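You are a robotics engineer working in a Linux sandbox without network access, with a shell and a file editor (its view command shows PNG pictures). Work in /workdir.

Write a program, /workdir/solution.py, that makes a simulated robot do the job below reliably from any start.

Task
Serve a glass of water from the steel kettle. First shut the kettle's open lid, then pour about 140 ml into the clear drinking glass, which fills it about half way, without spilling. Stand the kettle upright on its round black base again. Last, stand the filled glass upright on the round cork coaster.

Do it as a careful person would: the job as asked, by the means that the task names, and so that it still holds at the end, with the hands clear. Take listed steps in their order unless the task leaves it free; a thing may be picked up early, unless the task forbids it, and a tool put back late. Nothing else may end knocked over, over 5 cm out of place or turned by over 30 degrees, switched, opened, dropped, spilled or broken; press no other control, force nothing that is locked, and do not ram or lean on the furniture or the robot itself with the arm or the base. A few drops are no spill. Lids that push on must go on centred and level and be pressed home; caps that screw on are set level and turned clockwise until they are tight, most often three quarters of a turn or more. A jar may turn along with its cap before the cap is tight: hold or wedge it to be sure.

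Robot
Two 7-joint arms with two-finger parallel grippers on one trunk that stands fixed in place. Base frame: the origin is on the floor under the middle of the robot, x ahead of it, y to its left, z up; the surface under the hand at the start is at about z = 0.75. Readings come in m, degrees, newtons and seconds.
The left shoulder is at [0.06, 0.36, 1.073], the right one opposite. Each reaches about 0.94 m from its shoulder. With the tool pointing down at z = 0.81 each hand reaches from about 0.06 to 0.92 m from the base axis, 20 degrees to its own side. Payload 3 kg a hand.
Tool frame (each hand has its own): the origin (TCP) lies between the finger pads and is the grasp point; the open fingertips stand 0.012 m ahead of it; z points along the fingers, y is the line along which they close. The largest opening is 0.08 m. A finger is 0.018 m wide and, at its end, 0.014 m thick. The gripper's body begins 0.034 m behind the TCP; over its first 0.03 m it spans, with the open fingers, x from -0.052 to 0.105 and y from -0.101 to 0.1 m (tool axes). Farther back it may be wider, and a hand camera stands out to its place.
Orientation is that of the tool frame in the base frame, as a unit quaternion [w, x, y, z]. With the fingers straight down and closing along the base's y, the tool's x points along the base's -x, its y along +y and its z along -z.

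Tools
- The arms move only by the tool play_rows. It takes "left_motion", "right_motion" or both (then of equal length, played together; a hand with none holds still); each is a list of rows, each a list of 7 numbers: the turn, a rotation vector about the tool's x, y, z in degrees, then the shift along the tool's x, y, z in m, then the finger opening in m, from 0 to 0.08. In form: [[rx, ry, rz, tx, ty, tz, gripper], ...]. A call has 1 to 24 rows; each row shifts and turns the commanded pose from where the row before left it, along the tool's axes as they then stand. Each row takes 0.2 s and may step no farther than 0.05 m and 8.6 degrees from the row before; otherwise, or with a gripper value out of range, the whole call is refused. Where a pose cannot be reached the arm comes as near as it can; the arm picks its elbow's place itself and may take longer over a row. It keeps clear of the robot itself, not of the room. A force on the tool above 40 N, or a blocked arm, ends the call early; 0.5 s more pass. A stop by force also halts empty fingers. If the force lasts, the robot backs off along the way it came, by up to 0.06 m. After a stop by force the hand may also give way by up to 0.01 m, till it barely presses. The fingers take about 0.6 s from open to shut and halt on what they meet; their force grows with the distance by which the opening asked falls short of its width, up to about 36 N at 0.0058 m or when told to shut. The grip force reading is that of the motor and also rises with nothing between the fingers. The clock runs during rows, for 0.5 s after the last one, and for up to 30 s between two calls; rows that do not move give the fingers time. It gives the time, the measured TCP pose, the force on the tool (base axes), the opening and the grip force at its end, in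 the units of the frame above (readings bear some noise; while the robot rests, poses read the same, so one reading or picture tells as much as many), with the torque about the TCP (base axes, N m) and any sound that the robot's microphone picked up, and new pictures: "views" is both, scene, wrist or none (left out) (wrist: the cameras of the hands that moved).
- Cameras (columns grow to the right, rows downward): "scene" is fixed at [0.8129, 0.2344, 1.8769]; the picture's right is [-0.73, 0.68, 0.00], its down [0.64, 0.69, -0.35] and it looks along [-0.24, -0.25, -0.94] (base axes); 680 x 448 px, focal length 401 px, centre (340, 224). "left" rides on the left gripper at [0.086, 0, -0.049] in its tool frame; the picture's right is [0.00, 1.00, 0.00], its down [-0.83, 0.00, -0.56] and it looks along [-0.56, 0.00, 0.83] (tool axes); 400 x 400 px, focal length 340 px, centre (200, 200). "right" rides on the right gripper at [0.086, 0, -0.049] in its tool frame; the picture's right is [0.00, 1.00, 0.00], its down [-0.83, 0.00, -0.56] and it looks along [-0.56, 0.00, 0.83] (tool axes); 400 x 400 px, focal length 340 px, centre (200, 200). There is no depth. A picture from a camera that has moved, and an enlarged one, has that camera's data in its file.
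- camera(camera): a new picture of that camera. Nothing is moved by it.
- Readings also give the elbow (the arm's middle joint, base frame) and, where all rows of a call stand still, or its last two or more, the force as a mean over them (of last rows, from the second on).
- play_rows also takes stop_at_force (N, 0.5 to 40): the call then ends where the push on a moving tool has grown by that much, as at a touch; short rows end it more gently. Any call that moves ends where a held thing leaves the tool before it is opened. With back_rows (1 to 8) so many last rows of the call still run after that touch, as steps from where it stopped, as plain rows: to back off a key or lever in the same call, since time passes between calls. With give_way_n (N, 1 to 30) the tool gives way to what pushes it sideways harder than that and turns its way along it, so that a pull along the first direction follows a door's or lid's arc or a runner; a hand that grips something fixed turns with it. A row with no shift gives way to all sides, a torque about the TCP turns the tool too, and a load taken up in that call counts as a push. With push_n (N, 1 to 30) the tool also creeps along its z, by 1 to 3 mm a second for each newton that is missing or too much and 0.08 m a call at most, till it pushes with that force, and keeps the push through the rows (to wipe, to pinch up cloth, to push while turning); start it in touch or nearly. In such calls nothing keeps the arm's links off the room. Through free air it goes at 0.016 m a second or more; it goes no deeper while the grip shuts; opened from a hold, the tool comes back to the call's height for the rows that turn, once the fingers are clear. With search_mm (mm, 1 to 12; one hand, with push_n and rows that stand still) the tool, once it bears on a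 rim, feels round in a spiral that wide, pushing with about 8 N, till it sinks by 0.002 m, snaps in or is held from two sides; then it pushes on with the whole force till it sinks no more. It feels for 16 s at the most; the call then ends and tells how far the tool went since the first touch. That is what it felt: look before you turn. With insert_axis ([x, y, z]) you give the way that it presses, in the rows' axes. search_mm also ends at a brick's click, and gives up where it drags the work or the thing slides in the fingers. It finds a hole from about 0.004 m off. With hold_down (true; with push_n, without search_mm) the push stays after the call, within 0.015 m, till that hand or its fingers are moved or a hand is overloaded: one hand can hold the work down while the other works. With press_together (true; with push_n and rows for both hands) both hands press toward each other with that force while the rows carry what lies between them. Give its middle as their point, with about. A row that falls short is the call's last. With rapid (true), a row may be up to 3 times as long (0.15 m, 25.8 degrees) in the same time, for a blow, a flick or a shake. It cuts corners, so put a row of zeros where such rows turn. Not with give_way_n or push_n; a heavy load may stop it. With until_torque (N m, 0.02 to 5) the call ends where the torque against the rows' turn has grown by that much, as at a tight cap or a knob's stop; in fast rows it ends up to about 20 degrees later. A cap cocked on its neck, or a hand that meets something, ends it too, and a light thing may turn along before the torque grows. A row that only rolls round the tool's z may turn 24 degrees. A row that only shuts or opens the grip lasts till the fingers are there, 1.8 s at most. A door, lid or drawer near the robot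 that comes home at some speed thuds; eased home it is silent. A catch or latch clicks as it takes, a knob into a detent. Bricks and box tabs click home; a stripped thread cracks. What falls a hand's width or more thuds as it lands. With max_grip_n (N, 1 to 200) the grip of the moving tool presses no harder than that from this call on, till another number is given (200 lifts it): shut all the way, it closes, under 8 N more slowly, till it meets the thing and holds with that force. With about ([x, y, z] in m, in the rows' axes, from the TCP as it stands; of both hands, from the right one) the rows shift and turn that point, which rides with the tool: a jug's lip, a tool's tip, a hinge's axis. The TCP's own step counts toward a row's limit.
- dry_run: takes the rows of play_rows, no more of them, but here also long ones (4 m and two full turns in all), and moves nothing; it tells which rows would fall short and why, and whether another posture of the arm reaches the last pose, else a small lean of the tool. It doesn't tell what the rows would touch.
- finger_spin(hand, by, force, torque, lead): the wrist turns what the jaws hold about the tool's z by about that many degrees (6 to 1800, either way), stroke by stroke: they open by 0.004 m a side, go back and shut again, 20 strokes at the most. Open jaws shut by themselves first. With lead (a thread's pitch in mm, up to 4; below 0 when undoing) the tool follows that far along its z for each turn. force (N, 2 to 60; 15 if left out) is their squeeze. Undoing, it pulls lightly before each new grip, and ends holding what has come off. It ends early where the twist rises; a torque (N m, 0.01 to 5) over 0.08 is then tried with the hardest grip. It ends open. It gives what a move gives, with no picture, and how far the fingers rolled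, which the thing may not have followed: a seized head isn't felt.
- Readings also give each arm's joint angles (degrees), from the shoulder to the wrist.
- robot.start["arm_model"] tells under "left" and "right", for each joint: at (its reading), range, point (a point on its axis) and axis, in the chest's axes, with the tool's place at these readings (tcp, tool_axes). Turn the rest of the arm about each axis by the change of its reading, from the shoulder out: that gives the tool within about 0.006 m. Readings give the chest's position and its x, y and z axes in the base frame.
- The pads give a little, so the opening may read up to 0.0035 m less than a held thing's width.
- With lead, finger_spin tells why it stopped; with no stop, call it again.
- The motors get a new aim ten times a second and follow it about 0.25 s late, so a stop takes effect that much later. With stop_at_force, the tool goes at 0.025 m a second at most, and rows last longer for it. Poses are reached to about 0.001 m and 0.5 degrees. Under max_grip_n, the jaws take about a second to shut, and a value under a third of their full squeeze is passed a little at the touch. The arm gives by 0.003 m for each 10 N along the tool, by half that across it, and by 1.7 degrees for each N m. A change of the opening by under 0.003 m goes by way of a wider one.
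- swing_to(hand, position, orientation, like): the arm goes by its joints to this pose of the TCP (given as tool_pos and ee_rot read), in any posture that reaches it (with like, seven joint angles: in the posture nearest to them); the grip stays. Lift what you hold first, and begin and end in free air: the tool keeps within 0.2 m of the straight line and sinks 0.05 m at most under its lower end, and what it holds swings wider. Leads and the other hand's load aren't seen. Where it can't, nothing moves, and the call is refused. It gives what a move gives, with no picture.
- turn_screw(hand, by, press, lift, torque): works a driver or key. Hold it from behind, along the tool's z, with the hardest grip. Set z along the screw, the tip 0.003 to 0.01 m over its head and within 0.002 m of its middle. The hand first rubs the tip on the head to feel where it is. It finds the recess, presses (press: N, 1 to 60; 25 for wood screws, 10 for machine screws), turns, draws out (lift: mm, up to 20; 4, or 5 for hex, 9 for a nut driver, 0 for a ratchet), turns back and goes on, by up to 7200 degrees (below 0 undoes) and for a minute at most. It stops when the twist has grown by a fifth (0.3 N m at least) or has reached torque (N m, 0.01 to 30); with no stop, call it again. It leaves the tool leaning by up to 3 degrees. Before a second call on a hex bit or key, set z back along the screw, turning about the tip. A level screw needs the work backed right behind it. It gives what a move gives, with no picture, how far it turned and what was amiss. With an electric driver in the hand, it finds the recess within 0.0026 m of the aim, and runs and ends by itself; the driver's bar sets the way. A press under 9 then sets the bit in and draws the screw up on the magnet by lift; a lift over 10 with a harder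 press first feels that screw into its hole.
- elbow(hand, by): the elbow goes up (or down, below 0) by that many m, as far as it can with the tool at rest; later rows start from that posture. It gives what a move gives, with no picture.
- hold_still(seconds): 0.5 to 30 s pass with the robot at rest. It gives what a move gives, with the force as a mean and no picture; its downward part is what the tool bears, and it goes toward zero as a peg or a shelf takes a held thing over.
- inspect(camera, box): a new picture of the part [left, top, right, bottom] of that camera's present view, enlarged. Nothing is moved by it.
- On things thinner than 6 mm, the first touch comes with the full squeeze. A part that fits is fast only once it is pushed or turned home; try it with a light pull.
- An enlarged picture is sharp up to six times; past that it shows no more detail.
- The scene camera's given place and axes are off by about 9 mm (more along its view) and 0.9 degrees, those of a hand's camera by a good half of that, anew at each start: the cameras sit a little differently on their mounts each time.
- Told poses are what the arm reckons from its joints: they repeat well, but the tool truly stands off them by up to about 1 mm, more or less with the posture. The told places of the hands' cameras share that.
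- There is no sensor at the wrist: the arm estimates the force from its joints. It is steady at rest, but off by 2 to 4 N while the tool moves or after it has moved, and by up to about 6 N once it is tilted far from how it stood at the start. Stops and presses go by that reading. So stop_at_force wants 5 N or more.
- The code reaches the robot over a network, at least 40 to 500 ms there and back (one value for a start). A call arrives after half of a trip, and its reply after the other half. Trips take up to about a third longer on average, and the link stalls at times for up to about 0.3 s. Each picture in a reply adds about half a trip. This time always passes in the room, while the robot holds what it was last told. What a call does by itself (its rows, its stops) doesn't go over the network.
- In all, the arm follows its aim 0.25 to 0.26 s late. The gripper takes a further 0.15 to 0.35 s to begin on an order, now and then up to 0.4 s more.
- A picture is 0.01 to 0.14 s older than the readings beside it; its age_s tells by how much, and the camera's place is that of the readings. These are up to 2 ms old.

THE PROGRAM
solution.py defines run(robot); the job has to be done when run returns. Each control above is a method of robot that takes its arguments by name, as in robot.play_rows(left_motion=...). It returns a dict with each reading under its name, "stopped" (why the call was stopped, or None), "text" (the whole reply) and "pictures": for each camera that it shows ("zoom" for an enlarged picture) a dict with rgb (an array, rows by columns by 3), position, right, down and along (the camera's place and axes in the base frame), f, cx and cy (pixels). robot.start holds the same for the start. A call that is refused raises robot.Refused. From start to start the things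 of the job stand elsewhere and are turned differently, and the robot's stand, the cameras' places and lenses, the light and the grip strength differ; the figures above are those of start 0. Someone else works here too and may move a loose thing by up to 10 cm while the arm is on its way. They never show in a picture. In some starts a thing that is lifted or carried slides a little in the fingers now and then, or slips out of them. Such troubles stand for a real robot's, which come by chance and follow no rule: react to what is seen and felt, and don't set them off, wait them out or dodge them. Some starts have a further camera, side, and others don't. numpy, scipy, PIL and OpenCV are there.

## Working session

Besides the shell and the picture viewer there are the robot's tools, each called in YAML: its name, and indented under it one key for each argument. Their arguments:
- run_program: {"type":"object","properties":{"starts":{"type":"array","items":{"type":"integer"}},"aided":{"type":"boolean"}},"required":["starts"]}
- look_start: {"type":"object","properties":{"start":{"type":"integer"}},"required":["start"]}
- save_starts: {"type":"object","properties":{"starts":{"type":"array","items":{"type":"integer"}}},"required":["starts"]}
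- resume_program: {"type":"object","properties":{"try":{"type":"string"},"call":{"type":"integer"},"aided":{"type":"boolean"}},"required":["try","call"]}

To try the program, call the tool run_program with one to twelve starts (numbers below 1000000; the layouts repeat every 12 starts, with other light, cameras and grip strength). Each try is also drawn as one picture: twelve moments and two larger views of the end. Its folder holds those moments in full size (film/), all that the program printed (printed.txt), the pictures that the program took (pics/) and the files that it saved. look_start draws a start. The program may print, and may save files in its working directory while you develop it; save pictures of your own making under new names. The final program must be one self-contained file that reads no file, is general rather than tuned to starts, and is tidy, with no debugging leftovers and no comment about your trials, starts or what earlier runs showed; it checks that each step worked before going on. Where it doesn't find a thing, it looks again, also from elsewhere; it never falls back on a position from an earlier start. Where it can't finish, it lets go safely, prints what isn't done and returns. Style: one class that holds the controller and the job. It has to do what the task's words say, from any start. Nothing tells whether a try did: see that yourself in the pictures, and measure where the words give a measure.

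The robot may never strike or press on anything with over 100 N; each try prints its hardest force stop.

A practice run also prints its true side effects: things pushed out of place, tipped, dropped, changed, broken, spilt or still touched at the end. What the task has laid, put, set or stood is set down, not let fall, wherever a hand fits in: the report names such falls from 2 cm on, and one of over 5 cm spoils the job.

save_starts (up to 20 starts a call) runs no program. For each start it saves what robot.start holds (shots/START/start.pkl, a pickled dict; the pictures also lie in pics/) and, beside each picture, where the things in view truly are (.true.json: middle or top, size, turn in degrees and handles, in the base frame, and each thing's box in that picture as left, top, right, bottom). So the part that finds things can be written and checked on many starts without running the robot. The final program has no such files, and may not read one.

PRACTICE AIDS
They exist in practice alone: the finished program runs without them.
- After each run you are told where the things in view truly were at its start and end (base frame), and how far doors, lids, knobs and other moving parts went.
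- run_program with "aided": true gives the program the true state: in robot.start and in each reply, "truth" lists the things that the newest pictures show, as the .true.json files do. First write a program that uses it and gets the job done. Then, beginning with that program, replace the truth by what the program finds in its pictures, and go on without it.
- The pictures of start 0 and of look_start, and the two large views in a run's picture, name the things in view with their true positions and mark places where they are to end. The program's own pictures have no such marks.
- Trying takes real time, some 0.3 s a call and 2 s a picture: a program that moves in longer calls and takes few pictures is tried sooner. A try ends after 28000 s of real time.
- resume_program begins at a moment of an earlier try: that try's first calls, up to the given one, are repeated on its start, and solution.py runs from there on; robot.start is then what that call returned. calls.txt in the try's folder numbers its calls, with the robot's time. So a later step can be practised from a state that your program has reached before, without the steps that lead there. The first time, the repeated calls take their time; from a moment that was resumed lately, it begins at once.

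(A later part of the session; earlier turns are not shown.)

```bash
cd /workdir; ls; cat build.sh; wc -l src/*; cat src/30_job.py
```

```text
__pycache__
build.sh
chk1.py
chk2.py
chk3.py
dat.py
dev
m_left.png
m_scene_a.png
m_scene_b.png
mm.py
mock.py
mont.py
mount.pkl
off.py
pics
pv.py
rect.py
runs
shots
solution.py
src
start0
t_cal.py
t_g1.py
t_h1.py
t_k1.py
t_k2.py
t_k3.py
t_l1.py
t_p1.py
t_round.py
t_w1.py
tab.py
v.png
v2.png
#!/bin/sh
# ./build.sh [dev files to append]
cd /workdir; cat src/*.py "$@" > solution.py; python -m py_compile solution.py && wc -l solution.py
   85 src/10_geometry.py
   24 src/15_shapes.py
   64 src/18_arm.py
   90 src/20_vision.py
   44 src/22_finders.py
   51 src/23_glass.py
  120 src/24_kettle.py
  577 src/30_job.py
 1055 total
# ---------------------------------------------------------------- the job

TARGET_ML = 140
OPEN = 0.08
CAMERA = np.array([0.086, 0.0, -0.049])     # a hand camera's place in its tool's axes
DESK_MIDDLE, DESK_HALF = np.array([0.62, 0.02, DESK]), (0.37, 0.56)
REST = {"left": (np.array([0.38, 0.30, 1.25]), pointing(0, -10)),
        "right": (np.array([0.40, -0.50, 1.2]), pointing(-30))}
RIGHT_LOOKOUT = (np.array([0.38, -0.15, 1.25]), pointing(0, -10))
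NEAR_LOOKOUTS = [REST["left"], (np.array([0.42, -0.05, 1.25]), pointing(0, -10))]
FAR_LOOKOUTS = [(np.array([0.52, 0.25, 1.25]), pointing(-20, 5)), (np.array([0.50, 0.05, 1.25]), pointing(0, 5)),
                (np.array([0.50, 0.25, 1.22]), pointing(15, 0)), (np.array([0.48, -0.05, 1.25]), pointing(-25, 0))]
FINDERS = {"glass": (rim_score, 0.003), "coaster": (cork_score, 0.006)}     # score and search step

GRASP_HEIGHT, GRASP_BACK, CARRY_LIFT = 0.071, 0.045, 0.014
SIDEWAYS = np.array([[-1.0, 0, 0], [0, 0, -1], [0, -1, 0]])     # the tool's axes at the handle, in the kettle's
ENTRY_OPENING, HANG_OPENING = 0.02, 0.056
POUR_HEADING = 95
POUR_PATH = np.array([[0, 20, 35, 45, 55, 62],                  # tilt
                      [0.19, 0.13, 0.09, 0.065, 0.042, 0.028],  # height of the lip over the rim
                      [0.068, 0.038, 0.018, 0.016, 0.014, 0.012]])  # and how far it is short of the glass's middle
ML_PER_DEGREE = 17
WATCH_AXES = pointing(-45, 35)


class WaterServer:
    """Shuts the kettle's lid, pours a glass of water, puts the kettle back and serves the glass."""

    def __init__(self, robot):
        self.robot, self.state, self.heard = robot, robot.start, ""
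        self.arms = {hand: arm_model(robot.start, hand) for hand in REST}
        self.opening = {hand: OPEN for hand in REST}
        self.mount = {hand: None for hand in REST}
        self.wall = leftmost(self.arms["left"], self.arms["left"]["at"]) + 0.05
        self.place = {}             # glass, coaster and the kettle's base
        self.kettle = None          # place and axes while it stands
        self.in_hand = None         # its place and axes in the tool's while it's carried
        self.glass_hand = None
        self.millilitres = 0.0
        self.to_do = ["shut the lid", "pour the water", "stand the kettle on its base", "stand the glass on the coaster"]

    def run(self):
        try:
            self.calibrate()
            self.shut_lid()
            self.fill_glass()
            self.serve_glass()
        except (RuntimeError, self.robot.Refused) as trouble:
            print(f"Stopped: {trouble}")
        try:
            self.let_go()
        except (RuntimeError, self.robot.Refused) as trouble:
            print(f"The hands could not be cleared: {trouble}")
        print(f"Not done: {', '.join(self.to_do)}." if self.to_do else f"Served about {self.millilitres:.0f} ml.")

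    def done(self, step):
        if step in self.to_do:
            self.to_do.remove(step)

    # ---- moving and looking

    def pose(self, hand):
        return np.array(self.state[hand + "_tool_pos"]), matrix_of(self.state[hand + "_ee_rot"])

    def note(self, reply):
        self.state = reply
        self.heard += "".join(line for line in reply["text"].splitlines() if "heard" in line)
        return reply["stopped"]

    def try_move(self, hand, *poses, opening=None, step=0.045, degrees=8, **options):
        """Goes straight from pose to pose; gives the reason if that was stopped."""
        if opening is not None:
            self.opening[hand] = opening
        rows, (p, R) = [], self.pose(hand)
        for goal, axes in poses:
            twist = Rotation.from_matrix(R.T @ axes).as_rotvec(degrees=True)
            count = int(np.ceil(max(np.linalg.norm(goal - p) / step, np.linalg.norm(twist) / degrees, 1)))
            for _ in range(count):
                rows.append([*map(float, twist / count), *map(float, (goal - p) @ R / count), self.opening[hand]])
                R = R @ Rotation.from_rotvec(twist / count, degrees=True).as_matrix()
            p = goal
        for first in range(0, len(rows), 24):
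            stopped = self.note(self.robot.play_rows(**{hand + "_motion": rows[first:first + 24]}, **options))
            if stopped:
                return stopped
        return None

    def move(self, hand, *poses, **options):
        stopped = self.try_move(hand, *poses, **options)
        if stopped or np.linalg.norm(self.pose(hand)[0] - poses[-1][0]) > 0.012:
            raise RuntimeError(f"the {hand} hand did not get to {poses[-1][0].round(3)} ({stopped or 'out of reach'})")

    def grip(self, hand, opening, **options):
        self.opening[hand] = opening
        self.note(self.robot.play_rows(**{hand + "_motion": [[0, 0, 0, 0, 0, 0, opening]] * 2}, **options))
        return self.state[hand + "_grip_width"]

    def posture(self, hand, pose, seed=None):
        return posture(self.arms[hand], pose, seed or [0, 20, 0, 120, 0, 60, bearing(-pose[1][:, 0])], self.wall)

    def swing(self, hand, pose, seed=None):
        """Goes by the joints through free air, into a posture that keeps the elbow off the wall."""
        p, R = self.pose(hand)
        if np.linalg.norm(p - pose[0]) < 0.005 and angle_between(R, pose[1]) < 2:
            return
        angles = self.posture(hand, pose, seed)[0]
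        if angles is None:
            raise RuntimeError(f"the {hand} hand cannot reach {pose[0].round(3)}")
        orientation = np.roll(Rotation.from_matrix(pose[1]).as_quat(), 1)
        stopped = self.note(self.robot.swing_to(hand=hand, position=pose[0].tolist(),
                                                orientation=orientation.tolist(), like=angles.tolist()))
        if stopped:
            raise RuntimeError(f"the {hand} arm was stopped on its way ({stopped})")

    def rise(self, hand, height=0.22):
        p, R = self.pose(hand)
        if p[2] < DESK + height - 0.005:
            self.move(hand, (on_desk(p) + height * Z, R))

    def rest(self, hand):
        self.rise(hand)
        self.swing(hand, REST[hand])

    def look(self, hand):
        return make_view(self.robot.camera(camera=hand)["pictures"][hand], self.pose(hand), self.mount[hand])

    def calibrate(self):
        """Finds how each hand camera really sits, from the fingers in its pictures, and finds the side wall."""
        for hand, pose in (("left", REST["left"]), ("right", RIGHT_LOOKOUT)):
            for shift in (0.0, 0.08):
                self.swing(hand, (pose[0] + shift * X, pose[1]))
                widths, views = zip(*[(self.grip(hand, opening), self.look(hand)) for opening in (0.0, 0.04)])
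                mount, quality = finger_fit(views, self.pose(hand), widths)
                if quality > 0.3:
                    self.mount[hand] = mount
                    break
            self.grip(hand, OPEN)
        self.rest("right")
        self.wall = find_side_wall(self.look("left")) or self.wall

    def scan(self, *names):
        """Looks over the desk from one lookout after another until these things show."""
        self.rest("right")
        self.rise("left")
        best = {name: 0.4 for name in names}
        for name in names:
            self.place.pop(name, None)
        for lookout in NEAR_LOOKOUTS + FAR_LOOKOUTS:
            self.swing("left", lookout)
            view = self.look("left")
            for name in names:
                score, step = FINDERS[name]
                place, quality = find_round(view, score, DESK_MIDDLE, DESK_HALF, step)
                if quality > best[name]:
                    self.place[name], best[name] = place, quality
            if min(best.values()) > 0.56:
                return
        if min(best.values()) <= 0.4:
            raise RuntimeError(f"the {min(best, key=best.get)} is nowhere to be seen")

    def sight(self, view, name, least):
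        """Updates a thing's place from a close view; gives by how much it changed, or None if it doesn't show."""
        score, step = FINDERS[name]
        place, quality = find_round(view, score, self.place[name], (0.12, 0.12), step / 2)
        if quality < least:
            return None
        change, self.place[name] = apart(place, self.place[name]), place
        return change

    # ---- the lid

    def at_kettle(self, x, y, z):
        place, axes = self.kettle
        return place + axes @ [x, y, z]

    def sight_kettle(self, view, least, half=0.12):
        """Updates the standing kettle's pose from a close view; tells whether it shows."""
        place, axes = self.kettle
        place, heading, quality = find_kettle(view, place, (half, half), bearing(axes[:, 0]) + span(40, 5))
        if quality >= least:
            self.kettle = place, turn(Z, heading)
        return quality >= least

    def scan_for_kettle(self):
        self.rise("left")
        for lookout in FAR_LOOKOUTS + NEAR_LOOKOUTS:
            self.swing("left", lookout)
            place, heading, quality = find_kettle(self.look("left"), DESK_MIDDLE, DESK_HALF, np.arange(0, 360, 15))
            if quality > 0.52:
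                self.kettle = place, turn(Z, heading)
                return
        raise RuntimeError("the kettle is nowhere to be seen")

    def kettle_side(self):
        """1 if the robot is on the kettle's left, -1 if on its right."""
        place, axes = self.kettle
        return -np.sign(place @ axes[:, 1])

    def look_at_lid(self):
        """Looks at the kettle from its side and gives the lid's angle."""
        for _ in range(4):
            side, before = self.kettle_side(), self.kettle[0]
            axes = pointing(bearing(-side * self.kettle[1][:, 1]), 11)
            self.swing("left", (self.at_kettle(0, side * 0.26, 0.4) - axes @ CAMERA, axes))
            view = self.look("left")
            if not self.sight_kettle(view, 0.45):
                self.scan_for_kettle()
            elif apart(before, self.kettle[0]) < 0.03:
                return lid_angle(view, *self.kettle)
        raise RuntimeError("the kettle's lid cannot be made out")

    def push_lid(self):
        """Pushes the lid from behind with shut fingers, along its arc, until it falls and latches."""
        side = self.kettle_side()
        axes = pointing(bearing(-side * self.kettle[1][:, 1]) - side * 12, 45)
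        arc = [HINGE + 0.083 * turn(Y, -angle) @ X for angle in (90, 75, 60, 45, 35, 25)]
        self.heard = ""
        self.move("left", (self.at_kettle(-0.085, 0, 0.35), axes), (self.at_kettle(-0.075, 0, 0.28), axes), opening=0.0)
        self.try_move("left", *[(self.at_kettle(*point), axes) for point in arc], step=0.012)
        self.move("left", (self.at_kettle(0.025, 0, 0.24), axes))
        if "click" not in self.heard:
            self.try_move("left", (self.at_kettle(0.025, 0, 0.205), axes), step=0.002, stop_at_force=7)
        self.move("left", (self.at_kettle(0, side * 0.05, 0.34), axes))
        self.grip("left", OPEN)

    def shut_lid(self):
        self.scan_for_kettle()
        for pushes in range(4):
            if self.look_at_lid() == 0 and pushes:
                self.place["base"] = self.kettle[0]
                return self.done("shut the lid")
            self.push_lid()
        raise RuntimeError("the lid does not stay shut")

    # ---- the glass

    def hand_heading(self, hand, place, preferred=0.0):
        """Heading at which a hand has the most room to take or set the glass at a place, or None."""
        outline = np.vstack([grid([-0.04, 0.02, 0.08], [-0.1, 0.0, 0.1], [0.0]), [0.15, 0, 0]])

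        def merit(heading):
            points = place + outline @ pointing(heading).T
            room = min(self.wall - 0.06 - points[:, 1].max(), apart(points.T, self.kettle[0]).min() - 0.075)
            return min(room, 0.05) - 0.0002 * abs(heading - preferred)

        for heading in sorted((0, 30, -30, 60, -60, 90), key=merit, reverse=True):
            axes = pointing(heading)
            poses = [(place + GRASP_HEIGHT * Z, axes), (place + GRASP_BACK * axes[:, 0] + 0.26 * Z, axes)]
            if all(self.posture(hand, pose)[1] < 8 for pose in poses):
                return heading
        return None

    def choose_hand(self, goal):
        """The hand that takes the glass and where it brings it: to the goal, or to where the other hand takes over."""
        hands = [hand for hand in REST if self.hand_heading(hand, self.place["glass"]) is not None]
        between = [on_desk(p) for p in ([0.47, 0.0], [0.40, 0.08], [0.52, 0.12])
                   if apart(p, self.place["coaster"]) > 0.1 and apart(p, self.place["glass"]) > 0.03]
        for stop in [goal] + between:
            for hand in hands:
                if self.hand_heading(hand, stop) is not None:
                    return hand, stop
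        raise RuntimeError("the glass is out of reach")

    def hover(self, hand, axes):
        """Comes down to just over the glass, looking at each height; tells whether it stayed where expected."""
        for height, back, slack in ((0.26, 0.08, 0.04), (0.18, GRASP_BACK, 0.02), (0.125, GRASP_BACK, 0.006)):
            pose = self.place["glass"] + back * axes[:, 0] + height * Z, axes
            (self.swing if height > 0.2 else self.move)(hand, pose)
            change = self.sight(self.look(hand), "glass", 0.4 if height > 0.15 else 0.25)
            if change is None or change > slack:
                self.rise(hand)
                if change is None:
                    self.scan("glass")
                return False
        return True

    def grasp_glass(self, hand, axes):
        """Slides the fingers round the glass below its wide rim and shuts them; tells whether they hold it."""
        grasp = self.place["glass"] + GRASP_HEIGHT * Z
        stopped = (self.try_move(hand, (grasp + GRASP_BACK * axes[:, 0], axes), step=0.018)
                   or self.try_move(hand, (grasp, axes), step=0.008))
        if not stopped and 0.068 < self.grip(hand, 0.0, max_grip_n=20) < 0.0785:
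            self.glass_hand = hand
            return True
        self.release_glass(hand)
        return False

    def release_glass(self, hand):
        p, R = self.pose(hand)
        self.grip(hand, OPEN, max_grip_n=200)
        self.glass_hand = None
        self.try_move(hand, (p + GRASP_BACK * R[:, 0], R), step=0.009)
        self.rise(hand, 0.19)

    def route(self, start, end):
        """Way points for carrying the glass: along the robot's side of the desk, and not across the coaster."""
        def clearance(points):
            line = np.vstack([np.linspace(a, b, 20) for a, b in zip([start] + points, points)])
            return apart(line.T, self.place["coaster"]).min()

        near, far = sorted((start, end), key=lambda p: p[0])
        routes = [[on_desk([max(near[0], min(far[0], 0.46)), far[1]]), end], [end], [on_desk([far[0], near[1]]), end]]
        enough = min(0.09, apart(start, self.place["coaster"]), apart(end, self.place["coaster"]))
        return max(routes, key=lambda points: min(clearance(points), enough - 1e-6))

    def carry_glass(self, hand, goal):
        """Carries the glass low over the desk; tells whether it is still in the fingers."""
        start, axes = self.pose(hand)
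        height = max(self.place["glass"][2], goal[2]) + GRASP_HEIGHT + CARRY_LIFT
        self.try_move(hand, (np.array([*start[:2], height]), axes), step=0.006)
        for point in self.route(on_desk(start), goal):
            heading = self.hand_heading(hand, point, bearing(-axes[:, 0]))
            axes = axes if heading is None else pointing(heading)
            if not self.holds_glass(hand) or self.try_move(hand, (np.array([*point[:2], height]), axes), step=0.02, degrees=5):
                return False
        return self.holds_glass(hand)

    def holds_glass(self, hand):
        return 0.066 < self.state[hand + "_grip_width"] < 0.0795

    def set_glass_down(self, hand, floor):
        """Lowers the glass until it stands on a surface at about that height, and lets go."""
        for _ in range(2):
            p, R = self.pose(hand)
            bottom = np.array([*p[:2], floor + GRASP_HEIGHT - 0.002])
            if self.holds_glass(hand) and p[2] > bottom[2] + 0.005:
                self.try_move(hand, (bottom, R), step=0.002, stop_at_force=6)
        self.place["glass"] = np.array([*self.pose(hand)[0][:2], floor])
        self.release_glass(hand)

    def over_coaster(self, hand):
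        """Centres the carried glass over the coaster; tells whether that is there."""
        for _ in range(3):
            if self.sight(self.look(hand), "coaster", 0.2) is None:
                self.place.pop("coaster")
                return False
            if apart(self.pose(hand)[0], self.place["coaster"]) < 0.004:
                return True
            p, R = self.pose(hand)
            if self.try_move(hand, (np.array([*self.place["coaster"][:2], p[2]]), R), step=0.015):
                break
        return apart(self.pose(hand)[0], self.place["coaster"]) < 0.015

    def bring_glass(self, goal_now, tolerance):
        """Moves the glass until it is seen standing at the goal, which may change as things are moved."""
        for _ in range(10):
            if "coaster" not in self.place:
                self.scan("coaster")
            hand, stop = self.choose_hand(goal_now())
            self.rest("left" if hand == "right" else "right")
            axes = pointing(self.hand_heading(hand, self.place["glass"]))
            if not self.hover(hand, axes):
                continue
            if self.glass_at(goal_now(), tolerance):
                return self.rise(hand)
            if not self.grasp_glass(hand, axes):
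                continue
            arrived = self.carry_glass(hand, stop)
            raised = arrived and stop[2] > DESK and self.over_coaster(hand)
            self.set_glass_down(hand, stop[2] if raised else DESK)
            view = self.look(hand)
            if "coaster" in self.place and apart(self.place["coaster"], self.place["glass"]) < 0.06:
                self.sight(view, "coaster", 0.25)
            if self.sight(view, "glass", 0.45) is not None and self.glass_at(goal_now(), tolerance):
                return self.rise(hand)
        raise RuntimeError("the glass could not be brought to its place")

    def glass_at(self, goal, tolerance):
        return "coaster" in self.place and np.linalg.norm((self.place["glass"] - goal) * [1, 1, 10]) < tolerance

    def coaster_top(self):
        return self.place.get("coaster", DESK_MIDDLE) + COASTER_HEIGHT * Z

    def serve_glass(self):
        self.rest("right")
        self.scan("coaster")
        self.bring_glass(self.coaster_top, 0.012)
        self.done("stand the glass on the coaster")

    # ---- the kettle

    def watch_pose(self, place, distance, height):
        return place - distance * toward(-45) + height * Z - WATCH_AXES @ CAMERA, WATCH_AXES

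    def pour_spot(self):
        """A free place before the kettle where one hand can pour and the other can watch."""
        ideal = self.kettle[0] + [-0.19, 0.16, 0]
        spots = ideal + grid(span(0.06, 0.02), span(0.04, 0.02), [0.0])
        if (abs(self.place["glass"] - ideal) < [0.062, 0.03, 0.001]).all():
            spots = np.vstack([self.place["glass"], sorted(spots, key=lambda p: apart(p, ideal))])
        else:
            spots = sorted(spots, key=lambda p: apart(p, ideal))
        for spot in spots:
            if (apart(spot, self.place.get("coaster", Z)) > 0.105
                    and self.posture("left", self.watch_pose(spot, 0.28, 0.15))[1] < 2):
                return spot
        raise RuntimeError("there is no free place to pour")

    def handle_pose(self, x=0.0, y=0.0, z=0.0, slope=0.0):
        """Pose of the right hand at this offset from the handle's loop, its fingers sloping down."""
        return self.at_kettle(*(HOLD + [x, y, z])), self.kettle[1] @ turn(X, slope) @ SIDEWAYS

    def face_handle(self):
        """Brings the right hand level with the handle, finding the kettle on the way; tells whether it did."""
        self.grip("right", OPEN)
        self.swing("right", self.handle_pose(0.03, 0.15, 0.2, 35), [15, 30, 0, 110, -140, 65, 60])
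        before, above = self.kettle[0], self.look("right")
        if not self.sight_kettle(above, 0.3) or apart(before, self.kettle[0]) > 0.03:
            return False
        self.move("right", self.handle_pose(0.03, 0.16, 0.02))
        place, heading, quality = refine_kettle([above, self.look("right")], self.kettle[0], bearing(self.kettle[1][:, 0]))
        if quality < 0.3:
            self.move("right", self.handle_pose(0.03, 0.15, 0.2, 35))
            return False
        self.kettle = place, turn(Z, heading)
        return True

    def lift_kettle(self):
        """Spreads the fingers inside the handle's loop and lifts; tells whether the kettle's weight is felt."""
        self.move("right", self.handle_pose(y=0.06, z=0.002), self.handle_pose(y=0.045, z=0.002), opening=ENTRY_OPENING)
        self.try_move("right", self.handle_pose(y=-0.002, z=0.002), step=0.004, stop_at_force=6)
        p, R = self.pose("right")
        if np.linalg.norm(p - self.at_kettle(*HOLD)) < 0.008:
            self.grip("right", HANG_OPENING)
            free = self.state["right_force"][2]
            self.in_hand = SIDEWAYS.T @ -HOLD, SIDEWAYS.T
            self.try_move("right", (p + 0.016 * Z, R), step=0.004)
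            if free - self.state["right_force"][2] > 4:
                self.place["base"] = self.kettle[0]
                return True
            self.try_move("right", (p, R), step=0.004)
        self.release_kettle()
        return False

    def release_kettle(self):
        self.grip("right", ENTRY_OPENING)
        self.in_hand = None
        for _ in range(3):
            self.move("right", (self.pose("right")[0] * [1, 1, 0] + (DESK + HOLD[2] + 0.002) * Z, self.pose("right")[1]))
            p, R = self.pose("right")
            if not self.try_move("right", (p - 0.045 * R[:, 2], R), step=0.005, stop_at_force=6):
                break
        self.move("right", self.handle_pose(0.03, 0.16, 0.02), self.handle_pose(0.03, 0.15, 0.2, 35))

    def take_kettle(self):
        for _ in range(4):
            if self.face_handle() and self.lift_kettle():
                return
        raise RuntimeError("the kettle could not be lifted")

    def carrying(self, place, axes):
        """Pose of the right hand that gives the carried kettle this pose."""
        offset, relative = self.in_hand
        return place - axes @ relative.T @ offset, axes @ relative.T

    def carried(self):
        (p, R), (offset, relative) = self.pose("right"), self.in_hand
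        return p + R @ offset, R @ relative

    def sight_carried(self, view, least):
        """Updates how the kettle hangs in the hand; tells whether it shows."""
        place, axes, quality = refine_held(view, *self.carried())
        if quality >= least:
            p, R = self.pose("right")
            self.in_hand = R.T @ (place - p), R.T @ axes
        return quality >= least

    def pouring(self, tilt):
        height, short = (np.interp(tilt, POUR_PATH[0], row) for row in POUR_PATH[1:])
        axes = turn(Z, POUR_HEADING) @ turn(Y, tilt)
        lip = self.place["glass"] + (GLASS_HEIGHT + height) * Z - short * toward(POUR_HEADING)
        return self.carrying(lip - axes @ LIP, axes)

    def above_base(self, height):
        return self.carrying(self.place["base"] + height * Z, self.kettle[1])

    def zoom_on_glass(self, wide):
        """An enlarged picture of the glass, with the camera axes of the wide view."""
        middle = self.place["glass"] + 0.065 * Z
        uv, half = project(wide, middle), 0.09 * wide["f"] / np.linalg.norm(middle - wide["position"])
        box = np.clip([*(uv - half), *(uv + half)], 0, wide["log"].shape[0]).astype(int).tolist()
        view = make_view(self.robot.inspect(camera="left", box=box)["pictures"]["zoom"])
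        return dict(view, position=wide["position"], axes=wide["axes"])

    def pour(self):
        """Tilts the kettle over the glass until the water stands at its mark; False if glass or kettle are amiss."""
        glass = self.place["glass"]
        self.move("right", self.above_base(0.12), *map(self.pouring, POUR_PATH[0, :2]), step=0.03, degrees=5)
        wide = self.look("left")
        wide["axes"], clarity = aim_at_glass(wide, glass)
        if clarity < 0.4:
            return False
        self.move("right", *map(self.pouring, POUR_PATH[0, 2:5]), step=0.02, degrees=5)
        if not self.sight_carried(dict(self.look("left"), axes=wide["axes"]), 0.18):
            return False
        tilt = POUR_PATH[0, 4]
        self.move("right", self.pouring(tilt), step=0.01)
        before = self.zoom_on_glass(wide)

        def measure():
            view = self.zoom_on_glass(wide)
            self.millilitres = max(self.millilitres - 8, water_gained(view, before, glass), 0)
            return side_score(view, glass[None], 1.5)[0] > 0.7 * clarity

        for _ in range(4):
            flowing = False
            while tilt < 92:
                last = self.millilitres
                if not measure():
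                    return False
                flowing = flowing or self.millilitres > last + 3
                missing = TARGET_ML - self.millilitres - 0.5 * max(0, self.millilitres - last)
                if missing < 4:
                    break
                tilt += np.clip(0.45 * missing / ML_PER_DEGREE, 0.25, 1.8 if flowing else 3.0)
                self.move("right", self.pouring(tilt), step=0.01, degrees=1.0)
            self.move("right", self.pouring(tilt - 8), self.pouring(tilt - 8), self.pouring(tilt - 8), degrees=4)
            if not measure():
                return False
            if self.millilitres > TARGET_ML - 10 or tilt >= 92:
                break
            tilt -= 0.5
            self.move("right", self.pouring(tilt), step=0.01, degrees=2.0)
        return True

    def right_kettle(self):
        """Brings the kettle upright along the pouring path and back over its base."""
        tilt = np.degrees(np.arccos(min(1.0, self.carried()[1][2, 2])))
        path = [self.pouring(t) for t in POUR_PATH[0, ::-1] if t < tilt - 4] if tilt > 10 else []
        self.move("right", *path, self.above_base(0.12), step=0.03, degrees=5)

    def put_kettle_back(self):
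        """Sets the kettle on its base as the left camera sees them; tells whether it is then seen seated."""
        self.right_kettle()
        self.rise("left", 0.26)
        self.move("left", self.watch_pose(self.place["base"], 0.4, 0.33))
        view = self.look("left")
        base, quality = find_round(view, base_score, self.place["base"], (0.12, 0.12), 0.004)
        if quality > 0.35:
            self.place["base"] = base
        self.sight_carried(view, 0.3)
        self.move("right", self.above_base(0.03), self.above_base(0.008), step=0.025)
        self.try_move("right", self.above_base(-0.012), step=0.0015, stop_at_force=6)
        self.kettle = self.place["base"], self.kettle[1]
        self.release_kettle()
        return self.sight_kettle(self.look("left"), 0.45, 0.04) and apart(self.kettle[0], self.place["base"]) < 0.008

    def fill_glass(self):
        for _ in range(3):
            self.scan("glass", "coaster")
            self.bring_glass(self.pour_spot, 0.012)
            self.swing("left", self.watch_pose(self.place["glass"], 0.28, 0.28))
            self.move("left", self.watch_pose(self.place["glass"], 0.28, 0.15))
            self.take_kettle()
            poured = self.pour()
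            seated = self.put_kettle_back()
            self.rest("right")
            if poured:
                if abs(self.millilitres - TARGET_ML) < 30:
                    self.done("pour the water")
                if seated:
                    self.done("stand the kettle on its base")
                return
        raise RuntimeError("the glass could not be filled")

    def let_go(self):
        """Sets down whatever a hand still holds and takes both hands away."""
        if self.in_hand is not None:
            self.put_kettle_back()
        if self.glass_hand:
            self.set_glass_down(self.glass_hand, DESK)
        for hand in ("right", "left"):
            self.rest(hand)


def run(robot):
    WaterServer(robot).run()
```

```bash
cd /workdir; cat src/10_geometry.py src/15_shapes.py src/18_arm.py src/20_vision.py src/22_finders.py
```

```text
import cv2
import numpy as np
from scipy.interpolate import CubicSpline
from scipy.optimize import minimize
from scipy.spatial.transform import Rotation

X, Y, Z = np.eye(3)
DESK = 0.75


# ---------------------------------------------------------------- geometry

def unit(v):
    v = np.asarray(v, float)
    return v / (np.linalg.norm(v, axis=-1, keepdims=True) + 1e-12)


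def turn(axis, degrees):
    return Rotation.from_rotvec(unit(axis) * np.radians(degrees)).as_matrix()


def matrix_of(quaternion):
    return Rotation.from_quat(np.roll(quaternion, -1)).as_matrix()


def angle_between(a, b):
    return np.degrees(Rotation.from_matrix(a.T @ b).magnitude())


def bearing(v):
    return np.degrees(np.arctan2(v[1], v[0]))


def toward(heading):
    return turn(Z, heading) @ X


def on_desk(p):
    return np.array([p[0], p[1], DESK])


def apart(a, b):
    """Horizontal distance."""
    return np.hypot(a[0] - b[0], a[1] - b[1])


def pointing(heading, pitch=0.0):
    """Tool axes with the fingers raised from straight down toward a heading."""
    return turn(Z, heading) @ turn(Y, -pitch) @ np.diag([-1.0, 1.0, -1.0])


def radial(angles):
    return np.stack([np.cos(angles), np.sin(angles), 0 * angles], -1)


def ring(radius, height, count):
    """Points and tangents of a level circle about the z axis."""
    out = radial((np.arange(count) + 0.5) * 2 * np.pi / count)
    return radius * out + height * Z, np.cross(Z, out)


def silhouette(eyes, heights, radii, slopes, side):
    """Points and tangents of one side of a body turned about the z axis, as seen from eyes (n, 1, 3)."""
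    cosine = (radii - slopes * (heights - eyes[..., 2])) / np.hypot(eyes[..., 0], eyes[..., 1])
    out = radial(np.arctan2(eyes[..., 1], eyes[..., 0]) + side * np.arccos(np.clip(cosine, -1, 1)))
    return radii[:, None] * out + heights[:, None] * Z, slopes[:, None] * out + Z


def grid(*axes):
    return np.stack(np.meshgrid(*axes, indexing="ij"), -1).reshape(-1, len(axes))


def span(half, step):
    return np.arange(-half, half + step / 2, step)


def climb(score, start, scale):
    """Local maximum of score near start; scale is the first step of each value."""
    start, scale = np.asarray(start, float), np.asarray(scale, float)
    n = len(start)
    found = minimize(lambda u: -score(start + u * scale), np.zeros(n), method="Nelder-Mead",
                     options={"initial_simplex": np.vstack([np.zeros(n), np.eye(n)]), "xatol": 0.03, "fatol": 1e-3})
    return start + found.x * scale, -found.fun


# ---------------------------------------------------------------- shapes

FINGER_TIP = (0.0093, 0.009)        # z and x of the fingertip's edge that faces the hand camera
PAD_THICKNESS, FINGER_THICKNESS = 0.0095, 0.014
GLASS_HEIGHT, GLASS_RIM = 0.10, 0.0388
GLASS_FOOT, GLASS_TAPER = 0.0325, 0.075
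GLASS_FLOOR, GLASS_WALL = 0.012, 0.003
COASTER_HEIGHT, COASTER_RADIUS = 0.006, 0.05

# The kettle's own axes: x toward the spout, z up, origin on the desk under the seated kettle.
BODY = np.array([[0.035, 0.085, 0.135, 0.185],                                # heights
                 [0.0785, 0.076, 0.067, 0.051]])                               # radii
HANDLE = np.array([[-0.07, 0.1894], [-0.09, 0.1881], [-0.1053, 0.1801], [-0.117, 0.1619], [-0.1204, 0.14],
                   [-0.1195, 0.11], [-0.1133, 0.08], [-0.1015, 0.055]])       # middle line, x and z
HANDLE_SECTION = [0.0115, 0.0197]   # half thickness, half width
MOUTH = [0.049, 0.1925]             # radius and height of the rings that show as edges
FOOT = [0.08, 0.027]
BASE = [0.0823, 0.002]
LIP = np.array([0.0775, 0.0, 0.179])
SPOUT_ROOT = np.array([0.058, 0.0173, 0.18])
HINGE, LID_LENGTH = np.array([-0.049, 0.0, 0.199]), 0.1
HOLD = np.array([-0.093, 0.011, 0.13])   # where the tool holds the kettle, inside the handle's loop


# ---------------------------------------------------------------- arms

def arm_model(start, hand):
    told, chest, origin = start["arm_model"][hand], np.array(start["chest axes"]), np.array(start["chest position"])
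    return {"at": np.array(told["at"]), "range": np.array(told["range"]),
            "points": origin + told["point"] @ chest, "axes": unit(told["axis"] @ chest),
            "tcp": origin + told["tcp"] @ chest, "tool": matrix_of(start[hand + "_ee_rot"])}


def forward(arm, angles):
    """Tool position and axes, and each joint's point and axis."""
    R, shift, points, axes = np.eye(3), np.zeros(3), [], []
    turns = Rotation.from_rotvec(arm["axes"] * np.radians(angles - arm["at"])[:, None]).as_matrix()
    for point, axis, joint in zip(arm["points"], arm["axes"], turns):
        points.append(R @ point + shift)
        axes.append(R @ axis)
        shift, R = shift + R @ (point - joint @ point), R @ joint
    return R @ arm["tcp"] + shift, R @ arm["tool"], np.array(points), np.array(axes)


def inverse(arm, pose, angles, free=1.0):
    """Joint angles near the given ones that reach a pose, or None."""
    for _ in range(60):
        p, R, points, axes = forward(arm, angles)
        error = np.r_[pose[0] - p, 0.3 * Rotation.from_matrix(pose[1] @ R.T).as_rotvec()]
        if np.linalg.norm(error) < 5e-4:
            return angles
        J = np.r_[np.cross(axes, p - points).T, 0.3 * axes.T] * free
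        change = np.degrees(J.T @ np.linalg.solve(J @ J.T + 4e-4 * np.eye(6), error))
        angles = np.clip(angles + change * 20 / max(20, abs(change).max()), *(arm["range"] + [3, -3]).T)
    return None


def leftmost(arm, angles):
    """Largest y that the elbow, forearm, wrist, gripper or camera takes up."""
    p, R, points, axes = forward(arm, angles)
    hand = p + np.array([[0, 0.075, -0.06], [0, -0.075, -0.06], [0.086, 0, -0.05]]) @ R.T
    return max(points[3, 1] + 0.07 + 0.065 * abs(axes[3, 1]), points[4, 1] + 0.07,
               p[1] - 0.2 * R[1, 2] + 0.06, hand[:, 1].max() + 0.03)


def posture(arm, pose, seed, wall):
    """Joint angles for a pose with the elbow off the wall and the joints off their limits, and their cost."""
    first = inverse(arm, pose, np.array(seed, float))
    if first is None:
        return None, np.inf
    choices = [first]
    for sign in (-1, 1):
        angles = first
        for _ in range(6):
            angles = inverse(arm, pose, angles + sign * np.array([8, 0, -8, 0, 0, 0, 0]), np.arange(7) > 0)
            if angles is None:
                break
            choices.append(angles)

    def cost(angles):
        room = abs(angles[:, None] - arm["range"]).min(1)
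        return (((angles[2] - seed[2]) / 40) ** 2 + (np.maximum(0, 15 - room) ** 2).sum() / 100
                + (max(0, leftmost(arm, angles) + 0.07 - wall) / 0.02) ** 2)

    best = min(choices, key=cost)
    return best, cost(best)


# ---------------------------------------------------------------- pictures

def make_view(picture, tool=None, mount=None):
    """A picture in log colours with its camera; mount corrects the camera's seat on the hand."""
    position = np.array(picture["position"], float)
    axes = np.array([picture["right"], picture["down"], picture["along"]], float).T
    if mount is not None:
        (p, R), (shift, twist) = tool, mount
        position = position + R @ shift
        axes = R @ twist @ R.T @ axes
    return {"log": np.log(picture["rgb"].astype(np.float32) + 8), "position": position, "axes": axes,
            "f": picture["f"], "centre": np.array([picture["cx"], picture["cy"]], float), "blurs": {}}


def project(view, points):
    d = (points - view["position"]) @ view["axes"]
    return view["centre"] + view["f"] * d[..., :2] / np.maximum(d[..., 2:], 1e-4)


def in_picture(view, uv, margin=2):
    height, width = view["log"].shape[:2]
    return (uv.min(-1) > margin) & (uv[..., 0] < width - margin) & (uv[..., 1] < height - margin)


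def colours(view, uv, blur):
    """Log colours at pixel positions, smoothed by blur pixels."""
    if blur not in view["blurs"]:
        view["blurs"][blur] = cv2.GaussianBlur(view["log"], (0, 0), blur)
    flat = np.clip(uv.reshape(-1, 2) - 0.5, -9, 9999).astype(np.float32)
    padded = np.resize(flat, (len(flat) // 256 + 1, 256, 2))
    got = cv2.remap(view["blurs"][blur], padded, None, cv2.INTER_LINEAR, borderMode=cv2.BORDER_REPLICATE)
    return got.reshape(-1, 3)[:len(flat)].reshape(uv.shape[:-1] + (3,))


def across(view, points, tangents):
    """Pixel positions of curve points and the unit normals of the curve in the picture."""
    uv = project(view, points)
    along = unit(project(view, points + 1e-4 * tangents) - uv)
    return uv, along[..., ::-1] * [1, -1]


def edge_strength(view, points, tangents, blur, scale=0.15):
    """0..1 for each curve point: how clearly the colour steps across the curve."""
    uv, normal = across(view, points, tangents)
    reach = (0.5 + blur) * normal
    step = np.sqrt(((colours(view, uv + reach, blur) - colours(view, uv - reach, blur)) ** 2).mean(-1))
    return step / (step + scale) * in_picture(view, uv)


def finger_fit(view_list, tool, openings):
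    """Correction (shift, twist) of a hand camera, from its pictures of the fingers at known openings."""
    p, R = tool
    tip, side = FINGER_TIP
    rise, run = np.linspace(tip - 0.009, tip - 0.0015, 8), np.linspace(0.002, 0.013, 8)
    middle = np.array([side, 0, tip - 0.004])
    camera = R.T @ (view_list[0]["position"] - p)
    sight = unit(middle - camera)
    basis = np.array([Y, np.cross(sight, Y), sight])

    def score(values, blur):
        values = np.atleast_2d(values)
        twists = Rotation.from_rotvec(values[:, 3:] * sight).as_matrix()

        def place(points):
            return p + (middle + (points - middle) @ twists.transpose(0, 2, 1) + (values[:, :3] @ basis)[:, None]) @ R.T

        total = 0
        for view, opening in zip(view_list, openings):
            for sign in (-1, 1):
                def line(offset, height):
                    offset, height = np.broadcast_arrays(offset, height)
                    return place(np.stack([side + 0 * offset, sign * (opening / 2 + offset), height], 1))

                gap = 0.0003 * (0.5 + blur)
                light, dark = (colours(view, project(view, line(PAD_THICKNESS + g, rise)), blur).mean(-1)
                               for g in (gap, -gap))
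                step = light - dark
                total = total + 2 * (step / (abs(step) + 0.4)).mean(-1)
                total = total + 1.5 * edge_strength(view, line(run, tip), R @ Y, blur, 0.25).mean(-1)
                total = total + 0.5 * edge_strength(view, line(FINGER_THICKNESS, rise), R @ Z, blur, 0.25).mean(-1)
        return total / (8 * len(view_list))

    trials = grid(span(0.011, 0.0007), span(0.011, 0.0007), span(0.012, 0.002), [0.0])
    best = trials[np.argmax(score(trials, 2.0))]
    for blur in (2.0, 0.8):
        best, quality = climb(lambda v: score(v, blur)[0], best, [0.0004, 0.0004, 0.001, 0.008])
    twist = Rotation.from_rotvec(-best[3] * sight).as_matrix()
    return (middle + twist @ (camera - middle - best[:3] @ basis) - camera, twist), quality


def rim_score(view, places, blur, count=40):
    """0..1 for each place on the desk: how clearly a glass's rim shows above it as a thin line."""
    points, tangents = ring(GLASS_RIM, GLASS_HEIGHT, count)
    points = places[:, None] + points
    uv, normal = across(view, points, tangents)
    thickness = 0.0018 * view["f"] / np.linalg.norm(places + GLASS_HEIGHT * Z - view["position"], axis=-1)
    reach = (thickness[:, None, None] + 1.3 * blur) * normal
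    on, inner, outer = (colours(view, uv + k * reach, blur).mean(-1) for k in (0, -1, 1))
    dark = np.maximum(0, np.minimum(inner, outer) - on)
    light = np.maximum(0, on - np.maximum(inner, outer))
    line = dark + 0.3 * light
    return (line / (line + 0.05) * in_picture(view, uv)).mean(-1)


def cork_score(view, places, blur, count=32):
    """0..1 for each place on the desk: how clearly a cork disc lies there."""
    points, tangents = ring(COASTER_RADIUS, COASTER_HEIGHT, count)
    uv, normal = across(view, places[:, None] + points, tangents)
    middle = project(view, places + COASTER_HEIGHT * Z)[:, None]
    normal = normal * np.sign(((uv - middle) * normal).sum(-1, keepdims=True))
    inner, outer = (colours(view, uv + k * (1 + blur) * normal, blur) for k in (-1, 1))
    step = np.maximum(0, (inner - outer) @ [1.3, 0, -0.8])
    fill = colours(view, (uv + middle) / 2, blur)
    cork = (fill @ [1, -2, 1] < 0.3) & (fill @ [1, 0, -1] > 0.2)
    return (step / (step + 0.25) * in_picture(view, uv) * cork).mean(-1)


def find_round(view, score, near, half, step):
    """The place within half of near, and level with it, that a score function rates best, and that score."""
    places = near + grid(span(half[0], step), span(half[1], step), [0.0])
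    places = places[in_picture(view, project(view, places + 0.05 * Z), -40)]
    if not len(places):
        return near, 0.0
    blur = round(max(1.0, 0.4 * step * view["f"] / max(0.1, view["position"][2] - DESK - 0.05)), 1)
    rough = np.concatenate([score(view, part, blur, 20) for part in np.array_split(places, len(places) // 5000 + 1)])
    found = []
    for _ in range(5):
        start = places[np.argmax(rough)]
        rough[np.linalg.norm(places - start, axis=1) < 0.012] = 0
        found.append(climb(lambda p: score(view, np.array([[*p, near[2]]]), 0.8)[0], start[:2], [step / 2] * 2))
    place, quality = max(found, key=lambda f: f[1])
    return np.array([*place, near[2]]), quality
```

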